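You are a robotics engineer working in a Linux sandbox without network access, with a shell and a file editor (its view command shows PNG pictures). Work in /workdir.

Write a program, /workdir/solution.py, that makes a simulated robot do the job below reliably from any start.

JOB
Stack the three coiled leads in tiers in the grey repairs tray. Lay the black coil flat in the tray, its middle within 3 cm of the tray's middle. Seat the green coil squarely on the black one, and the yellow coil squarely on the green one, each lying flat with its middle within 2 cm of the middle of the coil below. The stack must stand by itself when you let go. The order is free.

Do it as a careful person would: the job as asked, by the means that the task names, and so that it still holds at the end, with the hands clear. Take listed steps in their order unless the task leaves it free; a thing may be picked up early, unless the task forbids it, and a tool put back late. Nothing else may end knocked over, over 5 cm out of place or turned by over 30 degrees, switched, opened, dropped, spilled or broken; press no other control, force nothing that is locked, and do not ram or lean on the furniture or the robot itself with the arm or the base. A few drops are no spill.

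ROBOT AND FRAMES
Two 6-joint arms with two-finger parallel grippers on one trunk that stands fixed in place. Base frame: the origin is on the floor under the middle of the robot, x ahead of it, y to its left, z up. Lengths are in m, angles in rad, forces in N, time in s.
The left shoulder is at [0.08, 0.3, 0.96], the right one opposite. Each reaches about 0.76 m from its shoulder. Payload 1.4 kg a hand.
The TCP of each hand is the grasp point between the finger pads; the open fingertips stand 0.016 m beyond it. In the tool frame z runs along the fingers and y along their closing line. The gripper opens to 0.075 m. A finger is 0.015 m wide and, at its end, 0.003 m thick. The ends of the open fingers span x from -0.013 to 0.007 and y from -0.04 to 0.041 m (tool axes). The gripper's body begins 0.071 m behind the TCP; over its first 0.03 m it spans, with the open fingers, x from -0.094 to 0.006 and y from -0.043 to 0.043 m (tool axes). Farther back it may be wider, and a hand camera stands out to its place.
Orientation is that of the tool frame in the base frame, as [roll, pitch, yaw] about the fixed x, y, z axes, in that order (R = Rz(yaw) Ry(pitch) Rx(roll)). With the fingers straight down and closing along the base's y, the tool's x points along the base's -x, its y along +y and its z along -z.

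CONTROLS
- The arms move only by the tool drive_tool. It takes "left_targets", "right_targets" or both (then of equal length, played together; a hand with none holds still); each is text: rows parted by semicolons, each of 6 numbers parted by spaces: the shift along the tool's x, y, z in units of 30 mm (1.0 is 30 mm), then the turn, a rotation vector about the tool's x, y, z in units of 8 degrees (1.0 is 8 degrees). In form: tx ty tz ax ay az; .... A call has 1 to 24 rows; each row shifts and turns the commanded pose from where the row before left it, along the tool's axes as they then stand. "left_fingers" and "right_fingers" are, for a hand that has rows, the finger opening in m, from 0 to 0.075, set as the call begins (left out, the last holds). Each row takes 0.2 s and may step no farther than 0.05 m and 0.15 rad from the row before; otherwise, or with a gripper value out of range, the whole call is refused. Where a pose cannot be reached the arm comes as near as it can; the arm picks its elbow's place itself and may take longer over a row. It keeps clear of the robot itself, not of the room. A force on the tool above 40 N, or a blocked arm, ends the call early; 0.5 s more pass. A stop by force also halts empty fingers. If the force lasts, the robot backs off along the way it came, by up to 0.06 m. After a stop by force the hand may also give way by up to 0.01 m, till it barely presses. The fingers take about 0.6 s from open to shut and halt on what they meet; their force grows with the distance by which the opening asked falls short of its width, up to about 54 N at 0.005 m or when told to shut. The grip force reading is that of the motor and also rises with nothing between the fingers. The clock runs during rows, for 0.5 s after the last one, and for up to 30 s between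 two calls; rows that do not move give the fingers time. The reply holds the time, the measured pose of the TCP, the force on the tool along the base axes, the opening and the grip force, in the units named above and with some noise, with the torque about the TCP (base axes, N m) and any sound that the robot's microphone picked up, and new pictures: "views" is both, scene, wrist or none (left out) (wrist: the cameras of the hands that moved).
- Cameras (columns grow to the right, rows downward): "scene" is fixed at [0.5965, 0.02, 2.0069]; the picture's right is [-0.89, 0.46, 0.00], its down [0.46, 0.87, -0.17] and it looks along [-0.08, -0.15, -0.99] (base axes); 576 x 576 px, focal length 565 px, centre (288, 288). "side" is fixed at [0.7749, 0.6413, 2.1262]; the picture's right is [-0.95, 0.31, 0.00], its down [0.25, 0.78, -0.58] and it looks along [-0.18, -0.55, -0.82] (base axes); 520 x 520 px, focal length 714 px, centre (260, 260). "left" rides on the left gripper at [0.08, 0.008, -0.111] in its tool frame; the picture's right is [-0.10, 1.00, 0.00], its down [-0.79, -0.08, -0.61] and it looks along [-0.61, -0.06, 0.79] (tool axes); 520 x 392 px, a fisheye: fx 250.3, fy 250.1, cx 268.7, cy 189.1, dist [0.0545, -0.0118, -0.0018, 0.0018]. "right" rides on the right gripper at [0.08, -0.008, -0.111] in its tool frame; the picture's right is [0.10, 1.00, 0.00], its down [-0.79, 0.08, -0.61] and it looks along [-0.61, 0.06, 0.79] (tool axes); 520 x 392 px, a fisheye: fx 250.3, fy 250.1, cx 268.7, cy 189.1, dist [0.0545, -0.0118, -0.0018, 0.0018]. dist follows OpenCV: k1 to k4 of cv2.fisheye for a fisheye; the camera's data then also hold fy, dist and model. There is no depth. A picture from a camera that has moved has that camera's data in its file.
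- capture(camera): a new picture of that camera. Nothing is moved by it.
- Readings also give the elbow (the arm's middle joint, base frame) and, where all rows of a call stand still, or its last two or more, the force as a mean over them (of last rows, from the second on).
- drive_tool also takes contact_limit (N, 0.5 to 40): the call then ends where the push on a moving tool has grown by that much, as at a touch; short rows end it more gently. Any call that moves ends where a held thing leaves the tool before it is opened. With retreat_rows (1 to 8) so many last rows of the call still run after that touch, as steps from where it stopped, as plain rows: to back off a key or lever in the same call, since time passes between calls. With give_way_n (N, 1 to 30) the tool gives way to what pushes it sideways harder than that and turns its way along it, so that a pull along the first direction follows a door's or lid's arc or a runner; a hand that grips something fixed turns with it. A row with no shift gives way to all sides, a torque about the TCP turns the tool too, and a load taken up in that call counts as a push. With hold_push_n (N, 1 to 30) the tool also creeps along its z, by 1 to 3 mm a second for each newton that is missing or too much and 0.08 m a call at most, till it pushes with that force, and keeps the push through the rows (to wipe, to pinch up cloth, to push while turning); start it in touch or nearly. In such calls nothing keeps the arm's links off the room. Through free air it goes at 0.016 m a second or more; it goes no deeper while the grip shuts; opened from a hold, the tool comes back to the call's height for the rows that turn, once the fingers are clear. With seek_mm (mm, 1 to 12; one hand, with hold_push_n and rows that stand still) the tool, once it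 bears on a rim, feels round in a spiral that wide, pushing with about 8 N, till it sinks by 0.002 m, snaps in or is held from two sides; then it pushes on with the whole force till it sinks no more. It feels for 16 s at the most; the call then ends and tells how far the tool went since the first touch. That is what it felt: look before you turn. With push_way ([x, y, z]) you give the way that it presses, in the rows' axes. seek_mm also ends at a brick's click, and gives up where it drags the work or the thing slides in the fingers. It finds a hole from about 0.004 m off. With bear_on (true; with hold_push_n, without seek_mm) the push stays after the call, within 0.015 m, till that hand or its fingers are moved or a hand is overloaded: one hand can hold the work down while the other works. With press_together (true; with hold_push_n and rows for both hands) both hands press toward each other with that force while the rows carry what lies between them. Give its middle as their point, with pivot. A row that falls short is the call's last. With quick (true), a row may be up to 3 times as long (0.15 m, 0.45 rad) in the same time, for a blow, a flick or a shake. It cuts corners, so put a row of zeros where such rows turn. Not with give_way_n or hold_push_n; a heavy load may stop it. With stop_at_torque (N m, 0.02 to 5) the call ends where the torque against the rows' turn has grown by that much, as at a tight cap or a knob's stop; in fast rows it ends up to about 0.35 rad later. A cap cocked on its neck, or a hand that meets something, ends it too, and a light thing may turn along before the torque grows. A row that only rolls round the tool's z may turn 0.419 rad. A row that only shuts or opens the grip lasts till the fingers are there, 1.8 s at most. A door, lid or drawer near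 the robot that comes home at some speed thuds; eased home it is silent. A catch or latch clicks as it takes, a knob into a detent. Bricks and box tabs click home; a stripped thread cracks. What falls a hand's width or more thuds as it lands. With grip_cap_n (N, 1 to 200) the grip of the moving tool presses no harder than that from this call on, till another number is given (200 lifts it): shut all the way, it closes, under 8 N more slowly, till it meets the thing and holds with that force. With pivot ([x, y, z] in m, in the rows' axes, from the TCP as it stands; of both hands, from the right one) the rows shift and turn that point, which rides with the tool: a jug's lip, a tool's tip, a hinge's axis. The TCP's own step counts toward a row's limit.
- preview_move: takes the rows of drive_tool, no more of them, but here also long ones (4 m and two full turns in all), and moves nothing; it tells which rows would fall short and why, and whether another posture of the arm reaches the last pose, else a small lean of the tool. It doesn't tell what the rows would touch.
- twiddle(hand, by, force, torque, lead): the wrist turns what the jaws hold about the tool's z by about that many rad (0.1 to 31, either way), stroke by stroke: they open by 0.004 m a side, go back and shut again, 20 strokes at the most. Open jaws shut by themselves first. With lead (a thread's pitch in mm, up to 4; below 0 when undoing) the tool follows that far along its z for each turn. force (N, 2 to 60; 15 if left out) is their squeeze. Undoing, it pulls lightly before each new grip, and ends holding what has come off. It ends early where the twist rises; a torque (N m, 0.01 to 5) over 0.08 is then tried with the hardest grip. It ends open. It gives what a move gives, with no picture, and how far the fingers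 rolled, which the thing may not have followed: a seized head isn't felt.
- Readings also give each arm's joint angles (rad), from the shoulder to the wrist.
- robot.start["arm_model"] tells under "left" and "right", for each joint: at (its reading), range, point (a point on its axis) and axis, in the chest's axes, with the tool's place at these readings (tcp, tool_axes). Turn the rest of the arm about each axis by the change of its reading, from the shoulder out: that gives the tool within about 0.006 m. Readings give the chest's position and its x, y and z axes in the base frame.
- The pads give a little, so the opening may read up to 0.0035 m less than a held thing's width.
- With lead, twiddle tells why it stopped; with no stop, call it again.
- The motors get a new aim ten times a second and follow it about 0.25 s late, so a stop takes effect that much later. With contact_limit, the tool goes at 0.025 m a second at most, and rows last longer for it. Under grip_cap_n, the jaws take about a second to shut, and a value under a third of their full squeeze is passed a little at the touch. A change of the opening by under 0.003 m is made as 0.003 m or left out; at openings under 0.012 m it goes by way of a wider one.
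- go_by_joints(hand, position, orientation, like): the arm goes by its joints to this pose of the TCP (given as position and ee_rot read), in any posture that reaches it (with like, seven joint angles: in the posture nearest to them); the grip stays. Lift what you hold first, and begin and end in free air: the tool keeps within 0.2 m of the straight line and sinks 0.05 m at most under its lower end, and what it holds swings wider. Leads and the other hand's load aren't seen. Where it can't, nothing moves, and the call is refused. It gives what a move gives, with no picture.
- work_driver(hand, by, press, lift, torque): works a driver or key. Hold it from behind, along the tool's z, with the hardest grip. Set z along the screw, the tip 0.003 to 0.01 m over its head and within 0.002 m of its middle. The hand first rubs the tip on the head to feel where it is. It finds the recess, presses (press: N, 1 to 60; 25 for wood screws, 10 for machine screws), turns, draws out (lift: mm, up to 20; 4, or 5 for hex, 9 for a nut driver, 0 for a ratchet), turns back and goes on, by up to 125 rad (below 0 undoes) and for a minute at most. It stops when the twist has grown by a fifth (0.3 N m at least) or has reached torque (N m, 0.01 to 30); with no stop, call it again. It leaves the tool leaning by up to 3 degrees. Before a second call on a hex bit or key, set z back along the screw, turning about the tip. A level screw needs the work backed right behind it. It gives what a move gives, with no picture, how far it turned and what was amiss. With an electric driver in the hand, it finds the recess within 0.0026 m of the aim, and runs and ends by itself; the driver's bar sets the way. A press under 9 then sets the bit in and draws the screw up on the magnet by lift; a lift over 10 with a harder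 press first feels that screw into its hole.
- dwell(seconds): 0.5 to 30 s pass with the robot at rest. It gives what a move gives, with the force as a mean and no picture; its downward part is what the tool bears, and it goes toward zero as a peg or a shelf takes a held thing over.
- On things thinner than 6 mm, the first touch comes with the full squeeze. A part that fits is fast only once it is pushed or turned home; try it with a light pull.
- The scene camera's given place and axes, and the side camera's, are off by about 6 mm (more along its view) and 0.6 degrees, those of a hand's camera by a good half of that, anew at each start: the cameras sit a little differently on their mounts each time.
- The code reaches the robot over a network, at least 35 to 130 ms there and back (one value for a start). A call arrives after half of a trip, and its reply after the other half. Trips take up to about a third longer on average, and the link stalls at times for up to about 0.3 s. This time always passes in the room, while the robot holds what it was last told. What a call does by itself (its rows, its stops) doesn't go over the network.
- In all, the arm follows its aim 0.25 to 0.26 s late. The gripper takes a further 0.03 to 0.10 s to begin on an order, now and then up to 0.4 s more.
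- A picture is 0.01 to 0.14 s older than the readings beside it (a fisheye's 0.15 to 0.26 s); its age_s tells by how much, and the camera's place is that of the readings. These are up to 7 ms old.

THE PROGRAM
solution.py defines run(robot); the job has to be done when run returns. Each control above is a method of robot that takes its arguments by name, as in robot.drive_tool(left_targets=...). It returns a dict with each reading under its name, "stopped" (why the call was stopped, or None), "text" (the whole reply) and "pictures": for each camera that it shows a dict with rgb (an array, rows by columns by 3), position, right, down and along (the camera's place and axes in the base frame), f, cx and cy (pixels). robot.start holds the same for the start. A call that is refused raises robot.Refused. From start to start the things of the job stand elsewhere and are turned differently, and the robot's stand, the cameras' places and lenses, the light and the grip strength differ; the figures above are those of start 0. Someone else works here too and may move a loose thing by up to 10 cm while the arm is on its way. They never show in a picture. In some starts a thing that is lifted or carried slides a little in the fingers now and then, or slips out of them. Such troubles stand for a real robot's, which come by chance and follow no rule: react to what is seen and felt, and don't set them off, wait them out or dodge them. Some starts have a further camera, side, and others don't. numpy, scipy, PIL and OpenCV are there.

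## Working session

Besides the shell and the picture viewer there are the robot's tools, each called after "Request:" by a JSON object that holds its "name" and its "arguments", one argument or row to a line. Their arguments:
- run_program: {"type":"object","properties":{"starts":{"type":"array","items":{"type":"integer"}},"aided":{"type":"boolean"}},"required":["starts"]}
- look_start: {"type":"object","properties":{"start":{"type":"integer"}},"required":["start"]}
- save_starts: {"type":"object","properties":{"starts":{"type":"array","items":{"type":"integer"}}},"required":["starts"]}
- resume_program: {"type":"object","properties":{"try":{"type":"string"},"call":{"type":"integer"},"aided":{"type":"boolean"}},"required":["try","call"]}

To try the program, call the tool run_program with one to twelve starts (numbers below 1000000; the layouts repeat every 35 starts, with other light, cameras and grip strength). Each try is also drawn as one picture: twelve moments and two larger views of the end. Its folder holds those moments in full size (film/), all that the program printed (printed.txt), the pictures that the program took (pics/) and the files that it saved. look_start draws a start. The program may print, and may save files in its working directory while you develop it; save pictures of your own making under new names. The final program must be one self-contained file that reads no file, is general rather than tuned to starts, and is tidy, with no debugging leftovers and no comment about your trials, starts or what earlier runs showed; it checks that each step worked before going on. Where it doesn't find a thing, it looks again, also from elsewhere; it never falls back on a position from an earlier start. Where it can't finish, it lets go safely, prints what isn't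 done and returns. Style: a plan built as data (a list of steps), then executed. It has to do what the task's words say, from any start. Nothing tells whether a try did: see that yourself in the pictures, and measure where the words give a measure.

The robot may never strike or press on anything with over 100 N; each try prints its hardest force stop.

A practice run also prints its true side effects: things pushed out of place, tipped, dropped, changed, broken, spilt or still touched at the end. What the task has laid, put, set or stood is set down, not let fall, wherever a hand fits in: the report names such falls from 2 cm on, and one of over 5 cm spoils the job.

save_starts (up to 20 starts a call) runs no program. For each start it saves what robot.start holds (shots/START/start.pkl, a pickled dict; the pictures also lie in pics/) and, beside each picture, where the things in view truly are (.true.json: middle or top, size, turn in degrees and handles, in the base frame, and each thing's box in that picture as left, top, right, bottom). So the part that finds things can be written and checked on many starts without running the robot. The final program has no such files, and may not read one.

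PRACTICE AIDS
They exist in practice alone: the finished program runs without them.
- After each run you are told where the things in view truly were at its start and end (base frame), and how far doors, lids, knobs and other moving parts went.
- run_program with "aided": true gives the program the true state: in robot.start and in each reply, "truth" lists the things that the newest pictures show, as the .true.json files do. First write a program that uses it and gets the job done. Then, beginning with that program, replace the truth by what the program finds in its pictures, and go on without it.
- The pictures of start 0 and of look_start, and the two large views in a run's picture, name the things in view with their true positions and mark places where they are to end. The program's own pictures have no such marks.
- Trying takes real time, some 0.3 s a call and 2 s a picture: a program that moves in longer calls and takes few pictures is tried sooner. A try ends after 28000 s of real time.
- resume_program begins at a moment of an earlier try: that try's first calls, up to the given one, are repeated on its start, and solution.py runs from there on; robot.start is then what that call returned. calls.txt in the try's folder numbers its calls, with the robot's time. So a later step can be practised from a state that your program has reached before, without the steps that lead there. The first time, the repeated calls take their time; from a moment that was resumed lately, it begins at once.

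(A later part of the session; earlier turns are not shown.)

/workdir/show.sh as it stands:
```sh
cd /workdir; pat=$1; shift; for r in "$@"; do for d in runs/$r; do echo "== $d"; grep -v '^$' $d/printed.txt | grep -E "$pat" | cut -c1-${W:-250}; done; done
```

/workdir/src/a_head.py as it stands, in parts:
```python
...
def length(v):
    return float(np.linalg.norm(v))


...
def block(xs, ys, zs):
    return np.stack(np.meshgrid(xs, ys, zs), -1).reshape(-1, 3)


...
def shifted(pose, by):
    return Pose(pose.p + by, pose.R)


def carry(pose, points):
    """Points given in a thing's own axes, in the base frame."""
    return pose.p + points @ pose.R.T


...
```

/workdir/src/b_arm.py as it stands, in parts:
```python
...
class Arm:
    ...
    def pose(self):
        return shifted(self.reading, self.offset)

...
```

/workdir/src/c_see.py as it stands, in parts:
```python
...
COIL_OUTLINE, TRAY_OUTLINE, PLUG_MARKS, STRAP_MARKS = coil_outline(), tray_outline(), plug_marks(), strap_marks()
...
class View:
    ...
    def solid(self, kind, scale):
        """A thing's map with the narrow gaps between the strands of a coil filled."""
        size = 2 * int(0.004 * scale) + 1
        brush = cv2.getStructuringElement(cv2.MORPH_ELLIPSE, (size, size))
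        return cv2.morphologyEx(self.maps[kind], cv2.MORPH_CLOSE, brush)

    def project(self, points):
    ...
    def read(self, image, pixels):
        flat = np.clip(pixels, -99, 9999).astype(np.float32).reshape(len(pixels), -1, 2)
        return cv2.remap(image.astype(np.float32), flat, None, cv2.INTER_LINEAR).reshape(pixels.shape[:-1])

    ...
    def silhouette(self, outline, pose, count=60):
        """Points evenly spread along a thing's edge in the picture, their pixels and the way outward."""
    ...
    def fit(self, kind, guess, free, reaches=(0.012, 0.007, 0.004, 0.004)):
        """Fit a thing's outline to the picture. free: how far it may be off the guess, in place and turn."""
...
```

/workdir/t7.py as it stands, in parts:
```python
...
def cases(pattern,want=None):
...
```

```bash
cd /workdir; W=170 sh show.sh 'hold@|!!|PUT BACK|CHANGED|False' '019*' | cut -c1-170 | head -220
```

```text
== runs/019_start10
      !! call 14 ['stopped in row 4 (left hand): the held thing left the tool; the commanded pose is now the measured one']
   PUT BACK w 0.0
   lay -> False
    hold@25 match 0.87/0.87 slide [0 0 0] tilt 1 true 1 -2 w 0.0148
    hold@27 match 0.85/0.85 slide [0 0 0] tilt 8 true 6 -23 w 0.0148
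    hold@30 match 0.86/0.86 slide [2 2 2] tilt 2 true 3 12 w 0.0148
    hold@33 match 0.84/0.84 slide [0 2 2] tilt 2 true 3 -3 w 0.0148
    hold@36 match 0.87/0.87 slide [2 2 2] tilt 1 true 4 0 w 0.0148
    hold@54 match 0.90/0.90 slide [0 0 0] tilt 8 true 6 -7 w 0.022
    hold@56 match 0.84/0.84 slide [0 0 0] tilt 0 true 1 0 w 0.022
    hold@59 match 0.79/0.79 slide [0 0 0] tilt 0 true 1 1 w 0.022
    hold@87 match 0.95/0.95 slide [0 0 0] tilt 2 true 3 2 w 0.0157
    hold@89 match 0.86/0.86 slide [-4  4  0] tilt 8 true 5 -6 w 0.0154
    hold@92 match 0.83/0.83 slide [-2  2  0] tilt 1 true 1 -3 w 0.0154
== runs/019_start16
   take -> False w 0.042 err [3 1 17] read z 933 F [1.6, 3.6, 9.1]
   take -> False w 0.0422 err [3 -1 16] read z 932 F [2.0, 3.9, 9.0]
    hold@27 match 0.89/0.89 slide [0 0 0] tilt 1 true 0 -1 w 0.021
    hold@29 match 0.78/0.78 slide [ 0 -2  2] tilt 18 true 22 7 w 0.0189
    hold@32 match 0.80/0.81 slide [ 0 -2  2] tilt 14 true 18 6 w 0.0189
    hold@50 match 0.75/0.75 slide [0 0 0] tilt 0 true 0 0 w 0.0172
    hold@52 match 0.83/0.83 slide [0 0 0] tilt 0 true 2 1 w 0.0172
    hold@55 match 0.81/0.81 slide [0 0 0] tilt 0 true 2 1 w 0.0172
    hold@79 match 0.90/0.90 slide [0 0 0] tilt 4 true 3 -1 w 0.0181
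    hold@81 match 0.85/0.85 slide [0 0 0] tilt 0 true 1 0 w 0.0181
    hold@84 match 0.89/0.89 slide [0 0 0] tilt 0 true 2 -1 w 0.0181
== runs/019_start17
      !! call 14 ['stopped in row 6 (left hand): the held thing left the tool; the commanded pose is now the measured one']
   PUT BACK w 0.0
   lay -> False
    hold@25 match 0.61/0.63 slide [0 0 4] tilt 2 true 4 2 w 0.0187
    hold@27 match 0.65/0.66 slide [ 2 -2  2] tilt 18 true 18 -5 w 0.0187
    hold@30 match 0.67/0.68 slide [ 2 -2  2] tilt 18 true 18 -5 w 0.0187
    hold@33 match 0.62/0.62 slide [ 2 -6  0] tilt 22 true 19 -7 w 0.0182
      !! call 51 ['stopped in row 5 (right hand): the held thing left the tool; the commanded pose is now the measured one']
   PUT BACK w 0.0
   lay -> False
    hold@62 match 0.90/0.90 slide [2 0 0] tilt 2 true 2 0 w 0.0155
    hold@64 match 0.94/0.94 slide [2 0 0] tilt 2 true 2 -1 w 0.0155
    hold@66 match 0.89/0.89 slide [2 0 0] tilt 16 true 17 0 w 0.0155
    hold@69 match 0.91/0.91 slide [2 0 0] tilt 14 true 15 -1 w 0.0155
    hold@96 match 0.94/0.94 slide [0 0 0] tilt 3 true 3 0 w 0.0163
    hold@98 match 0.75/0.75 slide [-4 -2  2] tilt 19 true 18 -2 w 0.015
    hold@101 match 0.75/0.75 slide [-4 -2  2] tilt 15 true 14 -2 w 0.015
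== runs/019_start22
   CHANGED T[539 506 915] tilt 0
   take -> False w 0.042 err [-22 54 42] read z 965 F [0.9, 0.1, 1.8]
    hold@22 match 0.88/0.88 slide [0 0 0] tilt 1 true 0 -1 w 0.0203
    hold@24 match 0.78/0.78 slide [0 2 2] tilt 2 true 1 1 w 0.0203
    hold@27 match 0.83/0.83 slide [0 0 0] tilt 1 true 1 -2 w 0.0203
    hold@44 match 0.93/0.93 slide [0 0 0] tilt 1 true 1 0 w 0.0149
    hold@46 match 0.83/0.83 slide [ 2 -2  0] tilt 6 true 8 1 w 0.0149
    hold@49 match 0.90/0.90 slide [0 0 0] tilt 5 true 4 -2 w 0.0149
    hold@75 match 0.96/0.96 slide [0 0 0] tilt 4 true 2 -1 w 0.0173
    hold@77 match 0.77/0.77 slide [0 2 8] tilt 9 true 6 -4 w 0.0166
    hold@80 match 0.74/0.74 slide [0 2 8] tilt 6 true 4 -4 w 0.0166
== runs/019_start25
    hold@15 match 0.81/0.82 slide [0 0 0] tilt 1 true 0 -1 w 0.0222
    hold@17 match 0.73/0.73 slide [-2 -2  0] tilt 10 true 6 -8 w 0.0222
    hold@20 match 0.69/0.70 slide [-2 -2  0] tilt 8 true 4 -9 w 0.0222
    hold@37 match 0.79/0.79 slide [0 0 0] tilt 7 true 7 1 w 0.0147
    hold@40 match 0.81/0.81 slide [-2  0  2] tilt 2 true 4 4 w 0.0147
    hold@43 match 0.80/0.80 slide [-2  0  2] tilt 0 true 0 -67 w 0.0147
   take -> False w 0.0417 err [0 1 45] read z 1008 F [6.3, 0.5, 2.2]
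   take -> False w 0.0417 err [0 0 47] read z 1004 F [8.7, 0.9, 2.9]
   take -> False w 0.0417 err [0 0 51] read z 1018 F [3.8, 0.2, 0.9]
    hold@74 match 0.65/0.65 slide [6 0 2] tilt 17 true 15 4 w 0.0186
    hold@76 match 0.64/0.64 slide [6 0 2] tilt 17 true 15 4 w 0.0186
    hold@78 match 0.48/0.49 slide [6 0 2] tilt 6 true 5 9 w 0.0186
    hold@81 match 0.51/0.53 slide [6 0 2] tilt 0 true 8 9 w 0.0186
    hold@98 match 0.91/0.91 slide [0 0 0] tilt 5 true 4 1 w 0.0171
    hold@100 match 0.90/0.90 slide [0 0 0] tilt 1 true 3 1 w 0.0171
    hold@103 match 0.87/0.87 slide [0 0 0] tilt 0 true 3 2 w 0.0171
== runs/019_start26
   take -> False w 0.042 err [4 0 47] read z 970 F [6.0, 2.5, 2.5]
      !! call 18 ['stopped in row 5 (right hand): the held thing left the tool; the commanded pose is now the measured one']
   PUT BACK w 0.0
   lay -> False
   take -> False w 0.0419 err [16 11 25] read z 943 F [6.2, 2.9, 5.2]
    hold@45 match -0.12/0.34 slide [0 0 0] tilt 3 true 2 0 w 0.0153
    hold@47 match 0.46/0.46 slide [ -6 -10   0] tilt 12 true 6 -6 w 0.0148
   PUT BACK w 0.0148
   lay -> False
    hold@63 match 0.83/0.83 slide [0 0 0] tilt 1 true 0 0 w 0.0209
    hold@65 match 0.84/0.84 slide [0 0 0] tilt 1 true 0 0 w 0.0209
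    hold@67 match 0.69/0.69 slide [0 2 2] tilt 2 true 1 4 w 0.0207
    hold@70 match 0.68/0.68 slide [0 2 2] tilt 0 true 2 3 w 0.0207
    hold@87 match 0.90/0.90 slide [0 0 0] tilt 1 true 2 1 w 0.0148
    hold@89 match 0.88/0.88 slide [0 2 2] tilt 1 true 2 4 w 0.0148
    hold@91 match 0.71/0.71 slide [2 0 4] tilt 2 true 3 5 w 0.0148
    hold@94 match 0.71/0.71 slide [2 0 4] tilt 0 true 3 4 w 0.0148
      !! call 119 ['stopped in row 9 (right hand): the held thing left the tool; the commanded pose is now the measured one']
   PUT BACK w 0.0
   lay -> False
    hold@132 match 0.91/0.91 slide [0 0 0] tilt 31 true 34 2 w 0.0188
    hold@134 match 0.80/0.80 slide [0 0 0] tilt 0 true 3 2 w 0.0188
    hold@137 match 0.83/0.83 slide [0 0 0] tilt 0 true 3 2 w 0.0188
== runs/019_start28
   CHANGED T[628 387 915] tilt 0
   take -> False w 0.0421 err [27 32 62] read z 985 F [9.6, 1.4, 1.7]
    hold@22 match 0.52/0.54 slide [2 4 0] tilt 3 true 7 0 w 0.0152
    hold@24 match 0.67/0.67 slide [ 2 -2  0] tilt 3 true 5 -2 w 0.0147
    hold@27 match 0.68/0.68 slide [4 2 6] tilt 4 true 4 0 w 0.0147
    hold@44 match 0.90/0.90 slide [0 0 0] tilt 2 true 1 -1 w 0.0152
    hold@46 match 0.91/0.91 slide [0 0 0] tilt 0 true 2 8 w 0.0152
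    hold@49 match 0.90/0.90 slide [0 0 0] tilt 1 true 2 8 w 0.0152
    hold@68 match 0.94/0.94 slide [0 0 0] tilt 6 true 5 -1 w 0.0191
    hold@70 match 0.87/0.87 slide [0 0 0] tilt 6 true 5 -3 w 0.0191
    hold@73 match 0.81/0.81 slide [ 2 -2  0] tilt 6 true 3 -4 w 0.0189
== runs/019_start29
    hold@15 match 0.82/0.82 slide [0 0 0] tilt 1 true 0 0 w 0.0149
    hold@17 match 0.86/0.86 slide [0 0 0] tilt 0 true 0 -3 w 0.0149
    hold@20 match 0.89/0.89 slide [0 0 0] tilt 0 true 1 -4 w 0.0149
    hold@37 match 0.96/0.96 slide [0 0 0] tilt 0 true 1 0 w 0.0163
    hold@39 match 0.92/0.92 slide [0 0 0] tilt 0 true 0 -2 w 0.0163
    hold@42 match 0.89/0.89 slide [0 0 0] tilt 1 true 1 -2 w 0.0163
    hold@57 match 0.90/0.90 slide [-2  2  0] tilt 9 true 7 -3 w 0.0198
    hold@59 match 0.88/0.88 slide [-2  2  0] tilt 3 true 1 -3 w 0.0198
    hold@62 match 0.86/0.86 slide [-2  2  0] tilt 0 true 2 -3 w 0.0198
== runs/019_start30
    hold@15 match 0.90/0.90 slide [0 0 0] tilt 4 true 4 -3 w 0.0193
    hold@17 match 0.66/0.66 slide [4 0 4] tilt 4 true 3 -15 w 0.0185
    hold@20 match 0.67/0.67 slide [4 0 2] tilt 2 true 2 -13 w 0.0185
    hold@37 match 0.73/0.73 slide [ 0 -2  2] tilt 3 true 4 2 w 0.0174
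    hold@39 match 0.73/0.73 slide [ 2 -2  0] tilt 3 true 4 2 w 0.0174
    hold@41 match 0.65/0.65 slide [2 0 8] tilt 2 true 7 10 w 0.017
    hold@44 match 0.66/0.67 slide [2 0 8] tilt 0 true 7 9 w 0.017
    hold@70 match 0.76/0.76 slide [-2  2  2] tilt 8 true 8 0 w 0.0155
    hold@72 match 0.74/0.75 slide [-2  2  2] tilt 2 true 2 0 w 0.0155
    hold@75 match 0.75/0.75 slide [-2  2  2] tilt 1 true 1 0 w 0.0155
== runs/019_start31
    hold@15 match 0.89/0.89 slide [0 0 0] tilt 1 true 1 1 w 0.0197
    hold@17 match 0.80/0.80 slide [0 0 0] tilt 8 true 6 -6 w 0.0197
    hold@20 match 0.77/0.77 slide [0 0 0] tilt 4 true 2 -6 w 0.0197
      !! call 36 ['stopped in row 9 (right hand): the held thing left the tool; the commanded pose is now the measured one']
   PUT BACK w 0.0
   lay -> False
    hold@47 match 0.77/0.77 slide [0 2 2] tilt 2 true 2 2 w 0.0186
    hold@49 match 0.76/0.76 slide [0 2 2] tilt 2 true 2 0 w 0.0186
    hold@52 match 0.77/0.77 slide [0 2 2] tilt 1 true 3 -1 w 0.0186
    hold@78 match 0.96/0.96 slide [0 0 0] tilt 3 true 2 -2 w 0.0219
    hold@80 match 0.90/0.90 slide [0 0 0] tilt 2 true 1 -3 w 0.0219
    hold@83 match 0.87/0.87 slide [0 0 0] tilt 0 true 2 -4 w 0.0219
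== runs/019_start32
   take -> False w 0.042 err [4 -2 9] read z 935 F [0.4, 0.8, 3.9]
    hold@23 match 0.88/0.88 slide [0 0 0] tilt 1 true 0 -2 w 0.0148
    hold@25 match 0.75/0.75 slide [-2  0  0] tilt 7 true 5 -10 w 0.0148
    hold@28 match 0.77/0.77 slide [-2  0  0] tilt 5 true 3 -9 w 0.0148
    hold@45 match 0.82/0.82 slide [0 2 0] tilt 7 true 9 1 w 0.0213
    hold@47 match 0.66/0.66 slide [0 0 0] tilt 7 true 7 -4 w 0.0213
    hold@50 match 0.69/0.69 slide [0 0 0] tilt 1 true 2 -2 w 0.0213
    hold@53 match 0.68/0.68 slide [0 0 0] tilt 0 true 1 -2 w 0.0213
    hold@82 match 0.89/0.89 slide [0 0 0] tilt 5 true 1 -34 w 0.0148
    hold@84 match 0.82/0.82 slide [0 0 2] tilt 1 true 4 -1 w 0.0148
    hold@87 match 0.85/0.85 slide [0 0 0] tilt 0 true 5 -2 w 0.0148
== runs/019_start33
    hold@15 match 0.85/0.85 slide [0 0 0] tilt 2 true 0 0 w 0.0161
    hold@17 match 0.77/0.77 slide [0 0 0] tilt 0 true 3 -4 w 0.0161
    hold@20 match 0.78/0.78 slide [0 0 0] tilt 0 true 3 -4 w 0.0161
    hold@35 match 0.91/0.91 slide [0 0 0] tilt 0 true 0 0 w 0.0193
    hold@37 match 0.91/0.91 slide [0 0 0] tilt 0 true 0 0 w 0.0193
    hold@39 match 0.77/0.77 slide [0 0 0] tilt 0 true 3 -10 w 0.0193
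    hold@42 match 0.75/0.75 slide [0 0 0] tilt 0 true 3 -11 w 0.0193
    hold@45 match 0.77/0.77 slide [0 0 0] tilt 0 true 3 -10 w 0.0193
    hold@71 match 0.91/0.91 slide [0 0 0] tilt 4 true 3 -1 w 0.0214
    hold@73 match 0.86/0.86 slide [0 0 0] tilt 5 true 4 -3 w 0.0214
    hold@76 match 0.86/0.86 slide [0 0 0] tilt 1 true 0 -3 w 0.0214
```

```bash
cd /workdir; grep -v '^$' runs/019_start25/printed.txt | cut -c1-220 | sed -n 18,85p
```

```text
   release [531 -143 919] tilt 0 reach 0.626 offset [16 14 -4] high 7
     go [537 -85 973] err [2 -1 15] F [3.1, -3.8, -0.3] w 0.0351 
   lay -> True
SURVEY call 27 t40 tray [533 -146] T[522 -151 925] tilt 0 | green [455 -453 915] t0 T[442 -459 915] tilt 0 | yellow [694 -413 915] t0 T[684 -418 915] tilt 0 | black [535 -150 919] t0 T[523 -154 919] tilt 0
 TAKE right green angle 160 pitch 35 reach 0.403
    see@29 wrist green d [49 -63 -6] [ 0.  2. -0.] q0.97 s0.87 
     go [509 -434 968] err [1 0 3] F [-7.4, 1.0, -2.6] w 0.042 
    see@31 wrist green d [3 3 5] [-0.  1. -0.] q0.96 s0.75 
     go [509 -434 923] err [1 0 0] F [6.1, -2.5, 0.4] w 0.042 
    marks 710
   take -> True w 0.0147 err [0 0 1] read z 920 F [4.5, -1.5, 0.4]
 LAY right green black
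    hold@37 match 0.79/0.79 slide [0 0 0] tilt 7 true 7 1 w 0.0147
    hold@40 match 0.81/0.81 slide [-2  0  2] tilt 2 true 4 4 w 0.0147
    see@41 scene green d [7 43 0] [ 0.  0. -0.] q0.13 s0.65 [538 -108 1026]T[582 -208 1030] tilt 4
     go [489 -118 1001] err [-1 0 -4] F [3.7, -1.6, -0.1] w 0.0147 
    hold@43 match 0.80/0.80 slide [-2  0  2] tilt 0 true 0 -67 w 0.0147
    see@44 scene green d [10 47 0] [ 0. -0. -0.] q0.10 s0.67 [544 -102 986]T[523 -154 919] tilt 0
     go [489 -118 972] err [0 1 2] F [7.1, 1.4, 1.5] w 0.0147 
     go [489 -118 957] err [1 2 14] F [4.9, -0.1, 3.9] w 0.0147 
   release [535 -150 949] tilt 0 reach 0.514 offset [-52 60 4] high 11
     go [491 -116 1010] err [2 1 3] F [-5.4, -0.7, -1.8] w 0.0348 
   lay -> True
SURVEY call 50 t76 tray [534 -147] T[523 -151 925] tilt 0 | yellow [694 -413 915] t0 T[684 -418 915] tilt 0 | black [535 -150 919] t0 T[524 -154 919] tilt 0 | green [595 -201 959] t10 T[585 -204 959] tilt 10
 TAKE right green angle 112 pitch 35 reach 0.568
    see@52 wrist green d [26 -22 -6] [-0.  1. -0.] q0.19 s1.00 
   take -> False w 0.0417 err [0 1 45] read z 1008 F [6.3, 0.5, 2.2]
SURVEY call 54 t86 tray [534 -147] T[523 -151 925] tilt 0 | yellow [694 -413 915] t0 T[684 -418 915] tilt 0 | black [535 -150 919] t0 T[524 -154 919] tilt 0 | green [595 -201 959] t10 T[585 -204 959] tilt 10
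 TAKE right green angle 151 pitch 35 reach 0.568
    see@56 wrist green d [30 5 -8] [-0. -0. -0.] q0.13 s0.95 
   take -> False w 0.0417 err [0 0 47] read z 1004 F [8.7, 0.9, 2.9]
SURVEY call 58 t95 tray [534 -147] T[523 -151 925] tilt 0 | yellow [694 -413 915] t0 T[684 -418 915] tilt 0 | black [535 -150 919] t0 T[524 -154 919] tilt 0 | green [594 -201 959] t10 T[585 -204 959] tilt 10
 TAKE right green angle 90 pitch 42 reach 0.568
    see@60 wrist green d [-17 -34 10] [ 0.  0. -0.] q0.19 s0.82 
   take -> False w 0.0417 err [0 0 51] read z 1018 F [3.8, 0.2, 0.9]
SURVEY call 62 t106 tray [534 -146] T[523 -151 925] tilt 0 | yellow [694 -413 915] t0 T[684 -418 915] tilt 0 | black [535 -150 919] t0 T[524 -154 919] tilt 0 | green [595 -201 959] t10 T[585 -204 959] tilt 10
 TAKE right green angle -25 pitch 66 reach 0.568
     go [634 -240 1020] err [0 -1 9] F [4.1, -1.4, 1.2] w 0.0417 
    see@64 wrist green d [-45 42 14] [ 1.  0. -0.] q0.62 s0.77 
     go [634 -240 1020] err [1 -1 -2] F [5.2, -1.6, 0.7] w 0.0417 
    see@66 wrist green d [-20 19 -11] [1. 4. 0.] q1.01 s0.80 
     go [634 -240 1020] err [1 0 -1] F [5.2, -1.1, 0.4] w 0.0417 
    see@68 wrist green d [0 0 2] [2. 5. 0.] q0.94 s1.00 
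     go [634 -240 975] err [1 -1 5] F [0.0, -0.4, 2.7] w 0.0417 
    marks 709
   take -> True w 0.0198 err [2 -1 5] read z 971 F [1.0, 0.0, 3.3]
 LAY right green black
    hold@74 match 0.65/0.65 slide [6 0 2] tilt 17 true 15 4 w 0.0186
    hold@76 match 0.64/0.64 slide [6 0 2] tilt 17 true 15 4 w 0.0186
    hold@78 match 0.48/0.49 slide [6 0 2] tilt 6 true 5 9 w 0.0186
    see@79 scene green d [-5 0 0] [-0. -0.  3.] q0.97 s0.68 [528 -151 1023]T[518 -151 1032] tilt 5
     go [528 -205 1005] err [0 -1 -1] F [0.3, 0.5, 1.9] w 0.0186 
    hold@81 match 0.51/0.53 slide [6 0 2] tilt 0 true 8 9 w 0.0186
    see@82 scene green d [-1 0 0] [-0.  0.  4.] q0.89 s0.70 [534 -150 989]T[523 -150 998] tilt 8
     go [528 -205 976] err [-1 1 -2] F [-0.5, -0.4, 0.1] w 0.0186 
     go [528 -205 961] err [0 -1 2] F [-1.4, -0.3, 4.8] w 0.0186 
   release [535 -150 949] tilt 0 reach 0.473 offset [4 1 9] high -1
     go [528 -206 1002] err [3 1 5] F [0.2, -0.3, -3.1] w 0.0345 
   lay -> True
SURVEY call 88 t143 tray [537 -146] T[526 -150 925] tilt 0 | yellow [694 -413 915] t0 T[684 -418 915] tilt 0 | black [535 -150 919] t0 T[527 -153 919] tilt 0 | green [537 -145 949] t0 T[527 -149 949] tilt 0
 TAKE right yellow angle 83 pitch 47 reach 0.620
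    see@90 wrist yellow d [-13 -2 3] [2. 1. 0.] q0.90 s0.72 
     go [679 -352 968] err [1 -2 -1] F [6.9, -0.8, 1.5] w 0.0417 
    see@92 wrist yellow d [0 0 -3] [1. 2. 0.] q0.91 s1.00 
     go [679 -352 923] err [0 1 4] F [-0.4, -0.3, 2.4] w 0.0417 
    marks 706
   take -> True w 0.0171 err [0 2 4] read z 922 F [-4.4, 0.1, 1.2]
 LAY right yellow green
```

```bash
cd /workdir; grep -v '^$' runs/019_start26/printed.txt | cut -c1-220 | sed -n 1,62p; cat t13.py
```

```text
SURVEY call 5 t7 tray [527 -191] T[520 -199 925] tilt 0 | black [387 69 915] t0 T[382 64 915] tilt 0 | green [470 -439 915] t0 T[460 -448 917] tilt 2 | yellow [712 -426 915] t0 T[703 -437 915] tilt 0
 TAKE right black angle -33 pitch 35 reach 0.473
    see@7 wrist black d [-23 28 19] [-0.  2.  0.] q0.53 s0.80 
   take -> False w 0.042 err [4 0 47] read z 970 F [6.0, 2.5, 2.5]
SURVEY call 9 t18 tray [527 -191] T[520 -199 925] tilt 0 | green [470 -439 915] t0 T[460 -448 917] tilt 2 | yellow [712 -426 915] t0 T[703 -437 915] tilt 0 | black [450 43 915] t0 T[445 38 915] tilt 0
 TAKE right black angle 160 pitch 26 reach 0.500
    see@11 wrist black d [1 -7 7] [ 5.  0. -0.] q0.94 s0.70 
     go [393 42 968] err [0 0 2] F [2.1, 1.5, -1.1] w 0.042 
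    see@13 wrist black d [1 -1 0] [ 4.  0. -0.] q0.94 s0.77 
     go [393 42 923] err [1 0 1] F [1.7, 3.0, 0.7] w 0.042 
    marks 719
   take -> True w 0.0204 err [1 0 1] read z 931 F [4.5, 4.2, 2.3]
 LAY right black tray
      !! call 18 ['stopped in row 5 (right hand): the held thing left the tool; the commanded pose is now the measured one']
     go [396 42 1034] err [2 2 -23] F [-0.3, -0.3, -1.3] w 0.0 FALSE
   PUT BACK w 0.0
   lay -> False
SURVEY call 21 t38 tray [527 -192] T[520 -199 925] tilt 0 | green [470 -439 915] t0 T[460 -448 917] tilt 2 | yellow [712 -426 915] t0 T[703 -437 915] tilt 0 | black [442 32 915] t0 T[437 26 915] tilt 0
 TAKE right black angle -16 pitch 47 reach 0.482
    see@23 wrist black d [-1 22 -11] [-0.  3.  0.] q0.67 s1.00 
     go [499 25 968] err [-1 -1 1] F [-1.2, -1.4, 0.7] w 0.042 
    see@25 wrist black d [0 -22 14] [-4.  5.  0.] q0.86 s0.98 
     go [499 25 968] err [0 1 1] F [6.6, 2.2, 1.5] w 0.042 
    see@27 wrist black d [0 23 -5] [-2.  2.  0.] q0.65 s1.00 
     go [499 25 968] err [-1 -2 2] F [-6.0, -3.1, -1.6] w 0.042 
     go [499 25 923] err [14 11 25] F [6.2, 2.9, 5.2] w 0.0419 
   take -> False w 0.0419 err [16 11 25] read z 943 F [6.2, 2.9, 5.2]
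SURVEY call 32 t57 tray [527 -191] T[520 -199 925] tilt 0 | green [470 -439 915] t0 T[460 -448 917] tilt 2 | yellow [712 -427 915] t0 T[703 -437 915] tilt 0 | black [442 31 915] t0 T[436 26 915] tilt 0
 TAKE right black angle -16 pitch 47 reach 0.498
    see@34 wrist black d [-2 -17 3] [3. 0. 0.] q0.65 s0.82 
     go [498 25 968] err [0 0 -1] F [6.8, 3.5, 0.4] w 0.0419 
    see@36 wrist black d [2 21 1] [-3.  2.  0.] q0.65 s0.97 
     go [498 25 968] err [1 -1 3] F [-12.7, -6.3, -3.1] w 0.0419 
    see@38 wrist black d [-2 -27 10] [-4.  8.  0.] q0.86 s0.63 
     go [498 25 968] err [-1 0 -2] F [6.2, 2.7, 0.6] w 0.0419 
     go [498 25 923] err [1 1 1] F [-1.4, -0.1, 1.2] w 0.0419 
    marks 750
   take -> True w 0.0153 err [0 1 1] read z 923 F [2.6, -0.3, 2.7]
 LAY right black tray
    hold@45 match -0.12/0.34 slide [0 0 0] tilt 3 true 2 0 w 0.0153
    hold@47 match 0.46/0.46 slide [ -6 -10   0] tilt 12 true 6 -6 w 0.0148
    see@48 scene black d [8 -1 0] [-0. -0.  3.] q0.94 s0.67 [532 -192 1030]T[526 -198 1024] tilt 6
   PUT BACK w 0.0148
     go [496 26 936] err [1 0 -1] F [-2.3, -1.0, -2.8] w 0.0148 
     go [496 26 921] err [2 -1 12] F [7.7, 1.7, 8.7] w 0.0148 
   release [442 31 915] tilt 0 reach 0.483 offset [-2 7 1] high 9
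     go [498 25 966] err [2 0 -3] F [-5.0, -1.3, -1.2] w 0.0349 
   lay -> False
SURVEY call 55 t96 tray [527 -191] T[520 -199 925] tilt 0 | green [470 -439 915] t0 T[460 -448 917] tilt 2 | yellow [712 -426 915] t0 T[703 -437 915] tilt 0 | black [452 32 915] t0 T[446 26 915] tilt 0
 TAKE right black angle 160 pitch 35 reach 0.491
    see@57 wrist black d [-3 -1 7] [ 3. -1.  0.] q1.01 s0.73 
     go [395 40 923] err [1 1 0] F [0.7, 0.1, 1.5] w 0.0419 
    marks 732
   take -> True w 0.0209 err [0 2 1] read z 929 F [-0.7, -0.9, 0.9]
 LAY right black tray
    hold@63 match 0.83/0.83 slide [0 0 0] tilt 1 true 0 0 w 0.0209
    hold@65 match 0.84/0.84 slide [0 0 0] tilt 1 true 0 0 w 0.0209
    hold@67 match 0.69/0.69 slide [0 2 2] tilt 2 true 1 4 w 0.0207
    see@68 scene black d [6 6 0] [ 0. -0.  1.] q0.85 s0.60 [532 -185 1017]T[527 -191 1021] tilt 1
     go [538 -137 1001] err [-1 2 -2] F [6.0, 3.1, -0.3] w 0.0207 
    hold@70 match 0.68/0.68 slide [0 2 2] tilt 0 true 2 3 w 0.0207
    see@71 scene black d [1 0 0] [-0. -0.  1.] q0.89 s0.63 [527 -190 988]T[520 -196 991] tilt 2
exec(open('t7.py').read().split("if __name__")[0])
# usage: t13.py run:n,n,n run:n ... -> v/t.png
ims=[]
for arg in sys.argv[1:]:
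    run,ns=arg.split(':');ns=[int(x) for x in ns.split(',')]
    for d,n,v,c,g,a,r,q,tr in cases(run,lambda w,c,n,d:n in ns):
        f=v.search(c,g,*a);print(d,n,'old',((r.p-g.p)*1e3).round(),'%.2f'%q[0],'new',((f.pose.p-g.p)*1e3).round(),np.degrees(rotvec(f.pose.R@g.R.T)).round(),'q%.2f s%.2f'%f[1:])
        wrist='dist' in v.picture
        if not wrist: v.open[:]=np.maximum(v.open,0)
        rgb=v.picture['rgb'];v.picture=dict(v.picture,rgb=(255*(rgb/255.)**.65).astype(np.uint8))
        im=draw(v,[(c,f.pose,(0,0,255))],1 if wrist else 3)
        if not wrist:
            x,y=(v.project(g.p)*3).astype(int);im=cv2.copyMakeBorder(im,300,300,300,300,0)[y+300-150:y+300+150,x+300-260:x+300+260]
        im=np.ascontiguousarray(im[:300]);cv2.putText(im,'%s %d'%(run[4:],n),(4,16),0,.5,(0,255,255),1);ims.append(im)
while len(ims)%3: ims.append(ims[0]*0)
cv2.imwrite('v/t.png',np.vstack([np.hstack(ims[k:k+3]) for k in range(0,len(ims),3)]))
```

```bash
cd /workdir; python t13.py 019_start26:7,23,25,27,34,36,38 019_start25:29,64; grep -h 'release' runs/01[5-9]*/printed.txt | sed 's/.*offset \[\(.*\)\] high.*/\1/' | python -c "
import sys,numpy as np
a=np.array([[int(x) for x in l.split()] for l in sys.stdin]);r=np.hypot(a[:,0],a[:,1]);print(len(a),a.mean(0),a.std(0),np.sort(r)[-12:].round(),np.sort(a[:,2])[[0,1,2,-3,-2,-1]])"; cat t7.py
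```

```text
runs/019_start26 7 old [-23.  28.  19.] 0.53 new [-23.  28.  19.] [-0.  2.  0.] q0.53 s0.80
runs/019_start26 23 old [ -1.  22. -11.] 0.67 new [ -1.  22. -11.] [-0.  3.  0.] q0.67 s1.00
runs/019_start26 25 old [  0. -22.  14.] 0.86 new [  0. -22.  14.] [-4.  5.  0.] q0.86 s0.98
runs/019_start26 27 old [ 0. 23. -5.] 0.65 new [ 0. 23. -5.] [-2.  2.  0.] q0.65 s1.00
runs/019_start26 34 old [ -2. -17.   3.] 0.65 new [ -2. -17.   3.] [3. 0. 0.] q0.65 s0.82
runs/019_start26 36 old [ 2. 21.  1.] 0.65 new [ 2. 21.  1.] [-3.  2.  0.] q0.65 s0.97
runs/019_start26 38 old [ -2. -27.  10.] 0.86 new [ -2. -27.  10.] [-4.  8.  0.] q0.86 s0.63
runs/019_start25 29 old [ 49. -63.  -6.] 0.97 new [ 49. -63.  -6.] [ 0.  2. -0.] q0.97 s0.87
runs/019_start25 64 old [-45.  42.  14.] 0.62 new [-45.  42.  14.] [ 1.  0. -0.] q0.62 s0.77
98 [-1.17346939  2.46938776 -3.40816327] [12.38253008 12.44596819  7.88415711] [23. 23. 24. 24. 26. 26. 28. 29. 30. 32. 59. 79.] [-31 -30 -23   8   9   9]
exec(open('lib.py').read())
import glob,os
def cases(pattern,want=None):
    for f in sorted(glob.glob(f'runs/{pattern}/log.pkl')):
        d=os.path.dirname(f)
        for e in pickle.load(open(f,'rb')):
            if e[0]!='search': continue
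            _,n,pic,origin,m,c,g,a,r,q,tr=e[:11];wrist='dist' in pic
            if want and not want(wrist,c,n,d): continue
            if 'png' in pic: pic=dict(pic,rgb=cv2.imdecode(pic['png'],1))
            else:
                fs=[x for x in glob.glob(f'{d}/pics/*.png') if np.allclose(json.load(open(x[:-4]+'.json'))['position'],pic['position'],atol=1e-4)]
                pic=dict(pic,rgb=cv2.imread(sorted(fs)[0])[...,::-1].copy())
            v=View(pic,origin-pic['position']);m=np.unpackbits(m)[:v.open.size].reshape(v.open.shape)>0;m[:125]&=('010_' not in d);v.open[m]=0
            yield d,n,v,c,Pose(*g),a,Pose(*r),q,tr
if __name__=='__main__':
    ims=[]
    for d,n,v,c,g,a,r,q,tr in cases(sys.argv[1],lambda w,c,n,d:w and c in sys.argv[2]):
        f=v.search(c,g,*a);print(d,n,'old',((r.p-g.p)*1e3).round(),'%.2f'%q[0],'new',((f.pose.p-g.p)*1e3).round(),np.degrees(rotvec(f.pose.R@g.R.T)).round(),'q%.2f s%.2f'%f[1:])
        im=draw(v,[(c,f.pose,(0,0,255))],1)[:220];ims.append(im);ims.append(cv2.cvtColor((v.solid(c,1900)*255).astype(np.uint8),cv2.COLOR_GRAY2BGR)[:220])
    ims=ims[:24]
    while len(ims)%4: ims.append(ims[0]*0)
    cv2.imwrite('v/t.png',np.vstack([np.hstack(ims[k:k+4]) for k in range(0,len(ims),4)]))
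```

View /workdir/v/t.png

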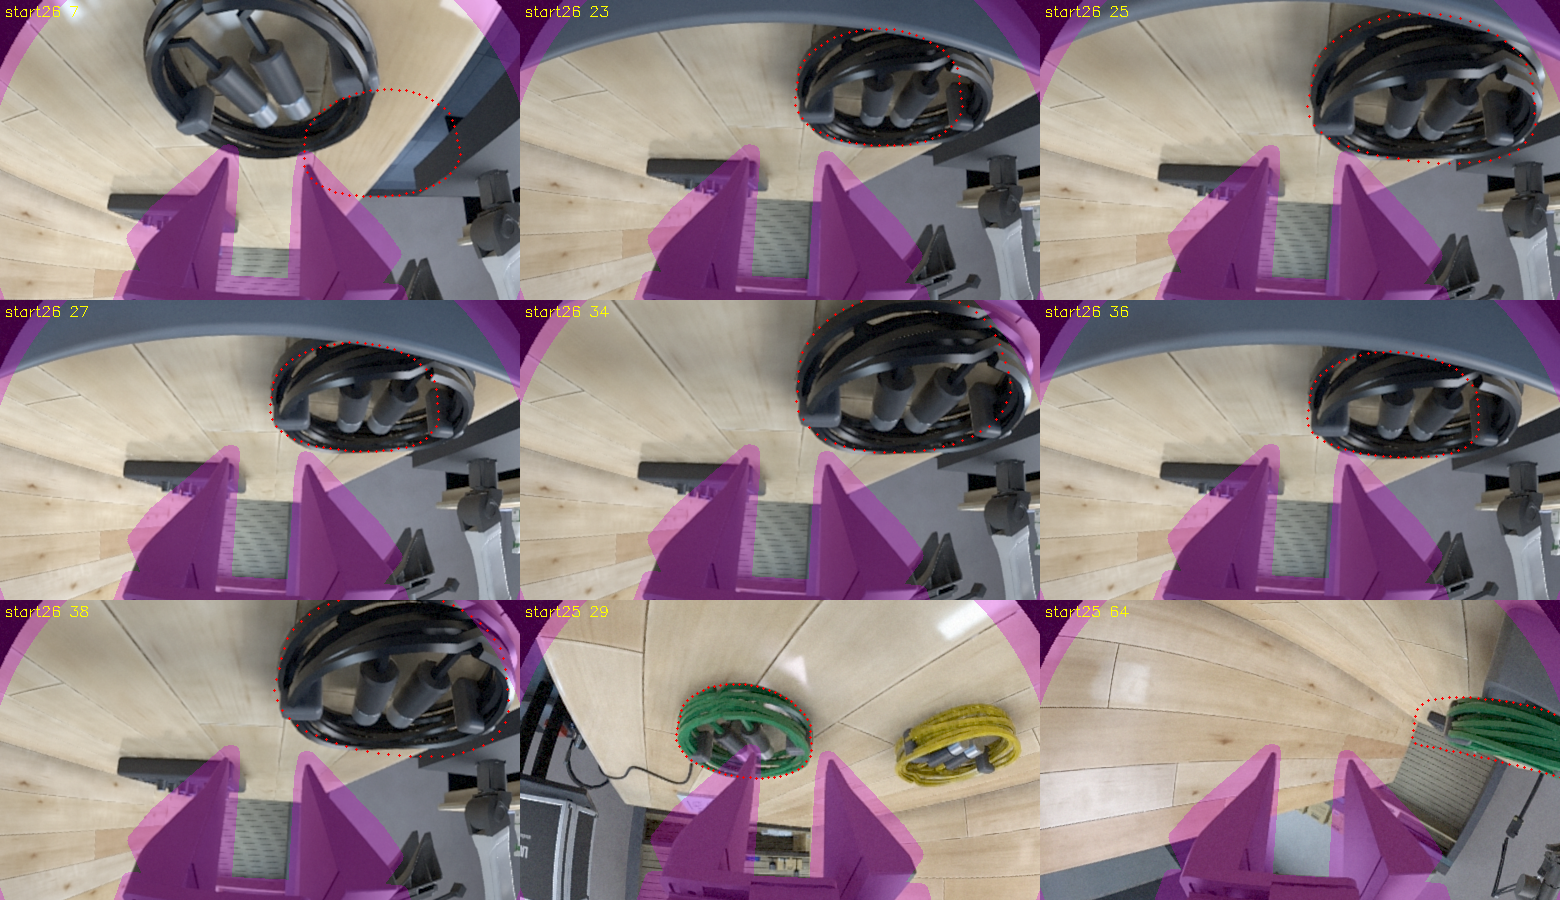

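```bash
cd /workdir; cat > t18.py <<'E'
exec(open('t7.py').read().split("if __name__")[0])
def multi(self,colour,guess,span,free,k=4):
    points, _, out = self.silhouette(COIL_OUTLINE, guess)
    shifts = block(*(0.005 * np.arange(-n, n + 1) for n in np.round(np.array(span) / 0.005)))[:, None]
    pixels = self.project(carry(guess, points) + shifts)
    scale = self.picture["f"] / length(guess.p - self.origin)
    image, score = self.solid(colour, scale), 0
    for step in (0.0025, 0.006):
        inside, outside = pixels - step * scale * out, pixels + step * scale * out
        sight = self.read(self.open, inside) * self.read(self.open, outside)
        score += (sight * (self.read(image, inside) - self.read(image, outside))).sum(1)
    res=[]
    for _ in range(k):
        s=shifts[score.argmax(),0];res.append((score.max(),s,self.fit(colour,shifted(guess,s),free)))
        score=np.where(np.linalg.norm(shifts[:,0]-s,axis=1)<0.014,-np.inf,score)
    return res
if __name__=='__main__':
  for d,n,v,c,g,a,r,q,tr in cases('01[5-9]*',lambda w,c,n,d:w):
    if q[0]>0.8: continue
    print(d[5:],n,c,'old',((r.p-g.p)*1e3).round(),'%.2f'%q[0],*['| %.0f %s q%.2f s%.2f'%(sc,((f.pose.p-g.p)*1e3).round().astype(int),f.quality,f.shown) for sc,s,f in multi(v,c,g,*a)])
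E
python t18.py
```

```text
017_start10 99 yellow old [ 22. -11.   1.] 0.74 | 62 [ 22 -11   1] q0.74 s1.00 | 55 [ 4 -6  4] q0.65 s1.00 | 48 [ 20 -11   2] q0.77 s1.00 | 47 [22  5  1] q0.62 s1.00
017_start10 103 yellow old [17.  0. -8.] 0.76 | 74 [17  0 -8] q0.76 s1.00 | 61 [15  0 -8] q0.77 s1.00 | 61 [ 34  27 -17] q0.71 s1.00 | 59 [-1  4  0] q0.77 s1.00
017_start16 52 black old [-4. -0.  2.] 0.72 | 51 [-4  0  2] q0.72 s0.73 | 50 [-2 -3  8] q0.87 s0.72 | 49 [-3 -2  8] q0.91 s0.72 | 40 [-8  8 14] q0.83 s0.67
017_start6 85 yellow old [ 14.   6. -23.] 0.74 | 55 [ 14   6 -23] q0.74 s0.92 | 53 [0 0 0] q0.93 s0.80 | 41 [ 1  1 -1] q0.93 s0.80 | 37 [-2  0  1] q0.93 s0.80
017_start6 88 yellow old [15.  1. -2.] 0.75 | 75 [15  1 -2] q0.75 s0.93 | 74 [ 9  1 -1] q0.76 s0.92 | 62 [17  3 -3] q0.69 s0.93 | 56 [3 0 0] q0.74 s0.92
018_start28 57 green old [  5. -11.  14.] 0.45 | 39 [  5 -11  14] q0.45 s0.95 | 34 [-7 30 18] q0.87 s0.50 | 33 [  0 -14  13] q0.45 s0.95 | 29 [ 20 -19   8] q0.44 s0.98
019_start25 52 green old [ 26. -22.  -6.] 0.19 | 21 [ 26 -22  -6] q0.19 s1.00 | 19 [ 12 -22   4] q0.17 s1.00 | 15 [  0 -22  12] q0.18 s0.90 | 14 [ 19 -22  -1] q0.19 s1.00
019_start25 56 green old [30.  5. -8.] 0.13 | 13 [30  5 -8] q0.13 s0.95 | 13 [ 0 22  4] q0.11 s0.93 | 12 [-1 28  9] q0.14 s0.88 | 12 [ 14 -10   3] q0.13 s0.75
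019_start25 60 green old [-17. -34.  10.] 0.19 | 16 [-17 -34  10] q0.19 s0.82 | 15 [ -7 -40   2] q0.19 s0.88 | 14 [ 26 -22   0] q0.15 s1.00 | 13 [-55  58   1] q0.90 s0.38
019_start25 64 green old [-45.  42.  14.] 0.62 | 43 [-45  42  14] q0.62 s0.77 | 31 [-38  45  14] q0.61 s0.83 | 24 [-30  31  11] q0.36 s0.85 | 24 [-30  26  19] q0.32 s0.83
019_start26 7 black old [-23.  28.  19.] 0.53 | 19 [-23  28  19] q0.53 s0.80 | 15 [ 34  22 -24] q0.47 s0.97 | 15 [-23 -16  24] q0.36 s0.87 | 14 [30 10 -5] q0.27 s0.93
019_start26 23 black old [ -1.  22. -11.] 0.67 | 68 [ -1  22 -11] q0.67 s1.00 | 52 [-3  3  0] q0.67 s1.00 | 52 [-3  4  0] q0.65 s1.00 | 44 [ -1  26 -13] q0.68 s1.00
019_start26 27 black old [ 0. 23. -5.] 0.65 | 67 [ 0 23 -5] q0.65 s1.00 | 53 [ 0 23 -5] q0.67 s1.00 | 52 [ 0 17 -2] q0.63 s1.00 | 49 [ 1 30 -8] q0.63 s1.00
019_start26 34 black old [ -2. -17.   3.] 0.65 | 51 [ -2 -17   3] q0.65 s0.82 | 40 [ -1 -25  11] q0.83 s0.72 | 40 [-2  7 -3] q0.44 s1.00 | 40 [ -1 -14   2] q0.70 s0.85
019_start26 36 black old [ 2. 21.  1.] 0.65 | 63 [ 2 21  1] q0.65 s0.97 | 52 [ 0 19  2] q0.67 s0.97 | 48 [ 3 30 -4] q0.66 s0.97 | 47 [ 1  0 12] q0.71 s0.97
```

```bash
cd /workdir; cat > t19.py <<'E'
exec(open('t18.py').read().split("if __name__")[0].replace("exec(open('t7.py').read().split(\"",'')  if 0 else open('t7.py').read().split("if __name__")[0])
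src=open('t18.py').read();exec(src[src.index('def multi'):src.rindex('if __name__')])
import time
rows=[]
for d,n,v,c,g,a,r,q,tr in cases('01[5-9]*',lambda w,c,n,d:w and c=='black'):
    base=v.maps['black'].copy();out=[]
    for k in (0,0.4,0.6):
        plain=1-np.maximum(v.maps['yellow'],v.maps['green'])
        v.maps['black']=np.maximum(base,k*plain*(1-v.maps['wood']))
        fs=[f for _,_,f in multi(v,c,g,*a,k=3)]
        out.append(max(fs,key=lambda f:f.quality*f.shown**.3))
    rows.append([q[0]]+[f.quality for f in out])
    if max(length(f.pose.p-r.p) for f in out)>0.005: print(d[5:],n,'old',((r.p-g.p)*1e3).round(),'%.2f'%q[0],*['| %s q%.2f s%.2f'%(((f.pose.p-g.p)*1e3).round().astype(int),f.quality,f.shown) for f in out])
print(len(rows),np.mean(rows,0))
E
time python t19.py
```

```text
017_start16 52 old [-4. -0.  2.] 0.72 | [-3 -2  8] q0.91 s0.72 | [-3 -2  8] q0.92 s0.70 | [-2 -4  7] q0.85 s0.72
017_start16 55 old [-2.  3. 11.] 0.92 | [-2  3 11] q0.92 s0.70 | [-4  7 13] q0.91 s0.65 | [-2  3 11] q0.89 s0.70
018_start20 7 old [ -5. -60.   9.] 0.91 | [ -5 -60   9] q0.91 s0.95 | [ -3 -54  11] q0.86 s0.92 | [  1 -38  15] q0.71 s0.90
019_start26 7 old [-23.  28.  19.] 0.53 | [-23  28  19] q0.53 s0.80 | [ 35  21 -24] q0.53 s0.97 | [ 34  22 -25] q0.54 s0.97
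019_start26 23 old [ -1.  22. -11.] 0.67 | [-3  3  0] q0.67 s1.00 | [ -1  25 -13] q0.71 s1.00 | [ -1  25 -12] q0.71 s1.00
019_start26 34 old [ -2. -17.   3.] 0.65 | [ -1 -25  11] q0.83 s0.72 | [ -1 -25  12] q0.80 s0.72 | [ -1 -28  13] q0.86 s0.63
019_start26 36 old [ 2. 21.  1.] 0.65 | [ 0 19  2] q0.67 s0.97 | [ 1 -1 12] q0.75 s0.97 | [ 1  1 12] q0.74 s0.97
019_start26 38 old [ -2. -27.  10.] 0.86 | [ -2 -27  10] q0.86 s0.63 | [ -2 -18   0] q0.80 s0.70 | [ -2 -19   1] q0.80 s0.68
135 [0.9356 0.9467 0.9563 0.9461]
real	0m33.888s
user	0m32.591s
sys	0m0.358s
```

```bash
cd /workdir; cat > t20.py <<'E'
exec(open('t7.py').read().split("if __name__")[0])
src=open('t18.py').read();exec(src[src.index('def multi'):src.rindex('if __name__')])
rows=[]
for d,n,v,c,g,a,r,q,tr in cases('01[5-9]*',lambda w,c,n,d:not w):
    fs=[f for _,_,f in multi(v,c,g,(.05,.05,0),a[1],k=3)]
    f=max(fs,key=lambda f:f.quality*f.shown**.3);rows.append((q[0],q[1],f.quality,f.shown))
    if length(f.pose.p-r.p)>0.003 or q[0]<.7 or q[1]<.35: print(d[5:],n,c,'old',((r.p-g.p)*1e3).round(),'q%.2f s%.2f'%q,*['| %s q%.2f s%.2f'%(((f.pose.p-g.p)*1e3).round().astype(int),f.quality,f.shown) for f in fs])
print(len(rows),np.mean(rows,0))
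E
time python t20.py
```

```text
017_start28 33 green old [-25. -25.   0.] q0.00 s0.20 | [-50 -50   0] q0.00 s0.40 | [-35 -50   0] q0.00 s0.42 | [-20 -50   0] q0.00 s0.43
017_start28 36 green old [-25. -25.   0.] q0.00 s0.22 | [-50 -50   0] q0.00 s0.42 | [-35 -50   0] q0.00 s0.42 | [-20 -50   0] q0.00 s0.43
019_start25 41 green old [ 7. 43. -0.] q0.13 s0.65 | [18 50  0] q0.14 s0.72 | [ 9 44  0] q0.12 s0.67 | [ 0 35  0] q0.11 s0.62
019_start25 44 green old [10. 47. -0.] q0.10 s0.67 | [24 56  0] q0.12 s0.73 | [15 51  0] q0.10 s0.67 | [ 4 40  0] q0.09 s0.62
019_start32 26 black old [ 7. 23. -0.] q0.86 s0.33 | [ 7 23  0] q0.86 s0.33 | [ 7 23  0] q0.85 s0.33 | [ 7 22  0] q0.86 s0.33
019_start33 40 green old [ -4. -16.   0.] q0.53 s0.27 | [ -4 -16   0] q0.53 s0.27 | [ -4 -16   0] q0.49 s0.27 | [ -3 -16   0] q0.56 s0.23
019_start33 43 green old [ -5. -15.  -0.] q0.64 s0.27 | [ -5 -15   0] q0.64 s0.27 | [ -5 -15   0] q0.58 s0.25 | [ -5 -15   0] q0.65 s0.27
197 [0.8812 0.6343 0.8844 0.637 ]
real	0m12.905s
user	0m12.273s
sys	0m0.329s
```

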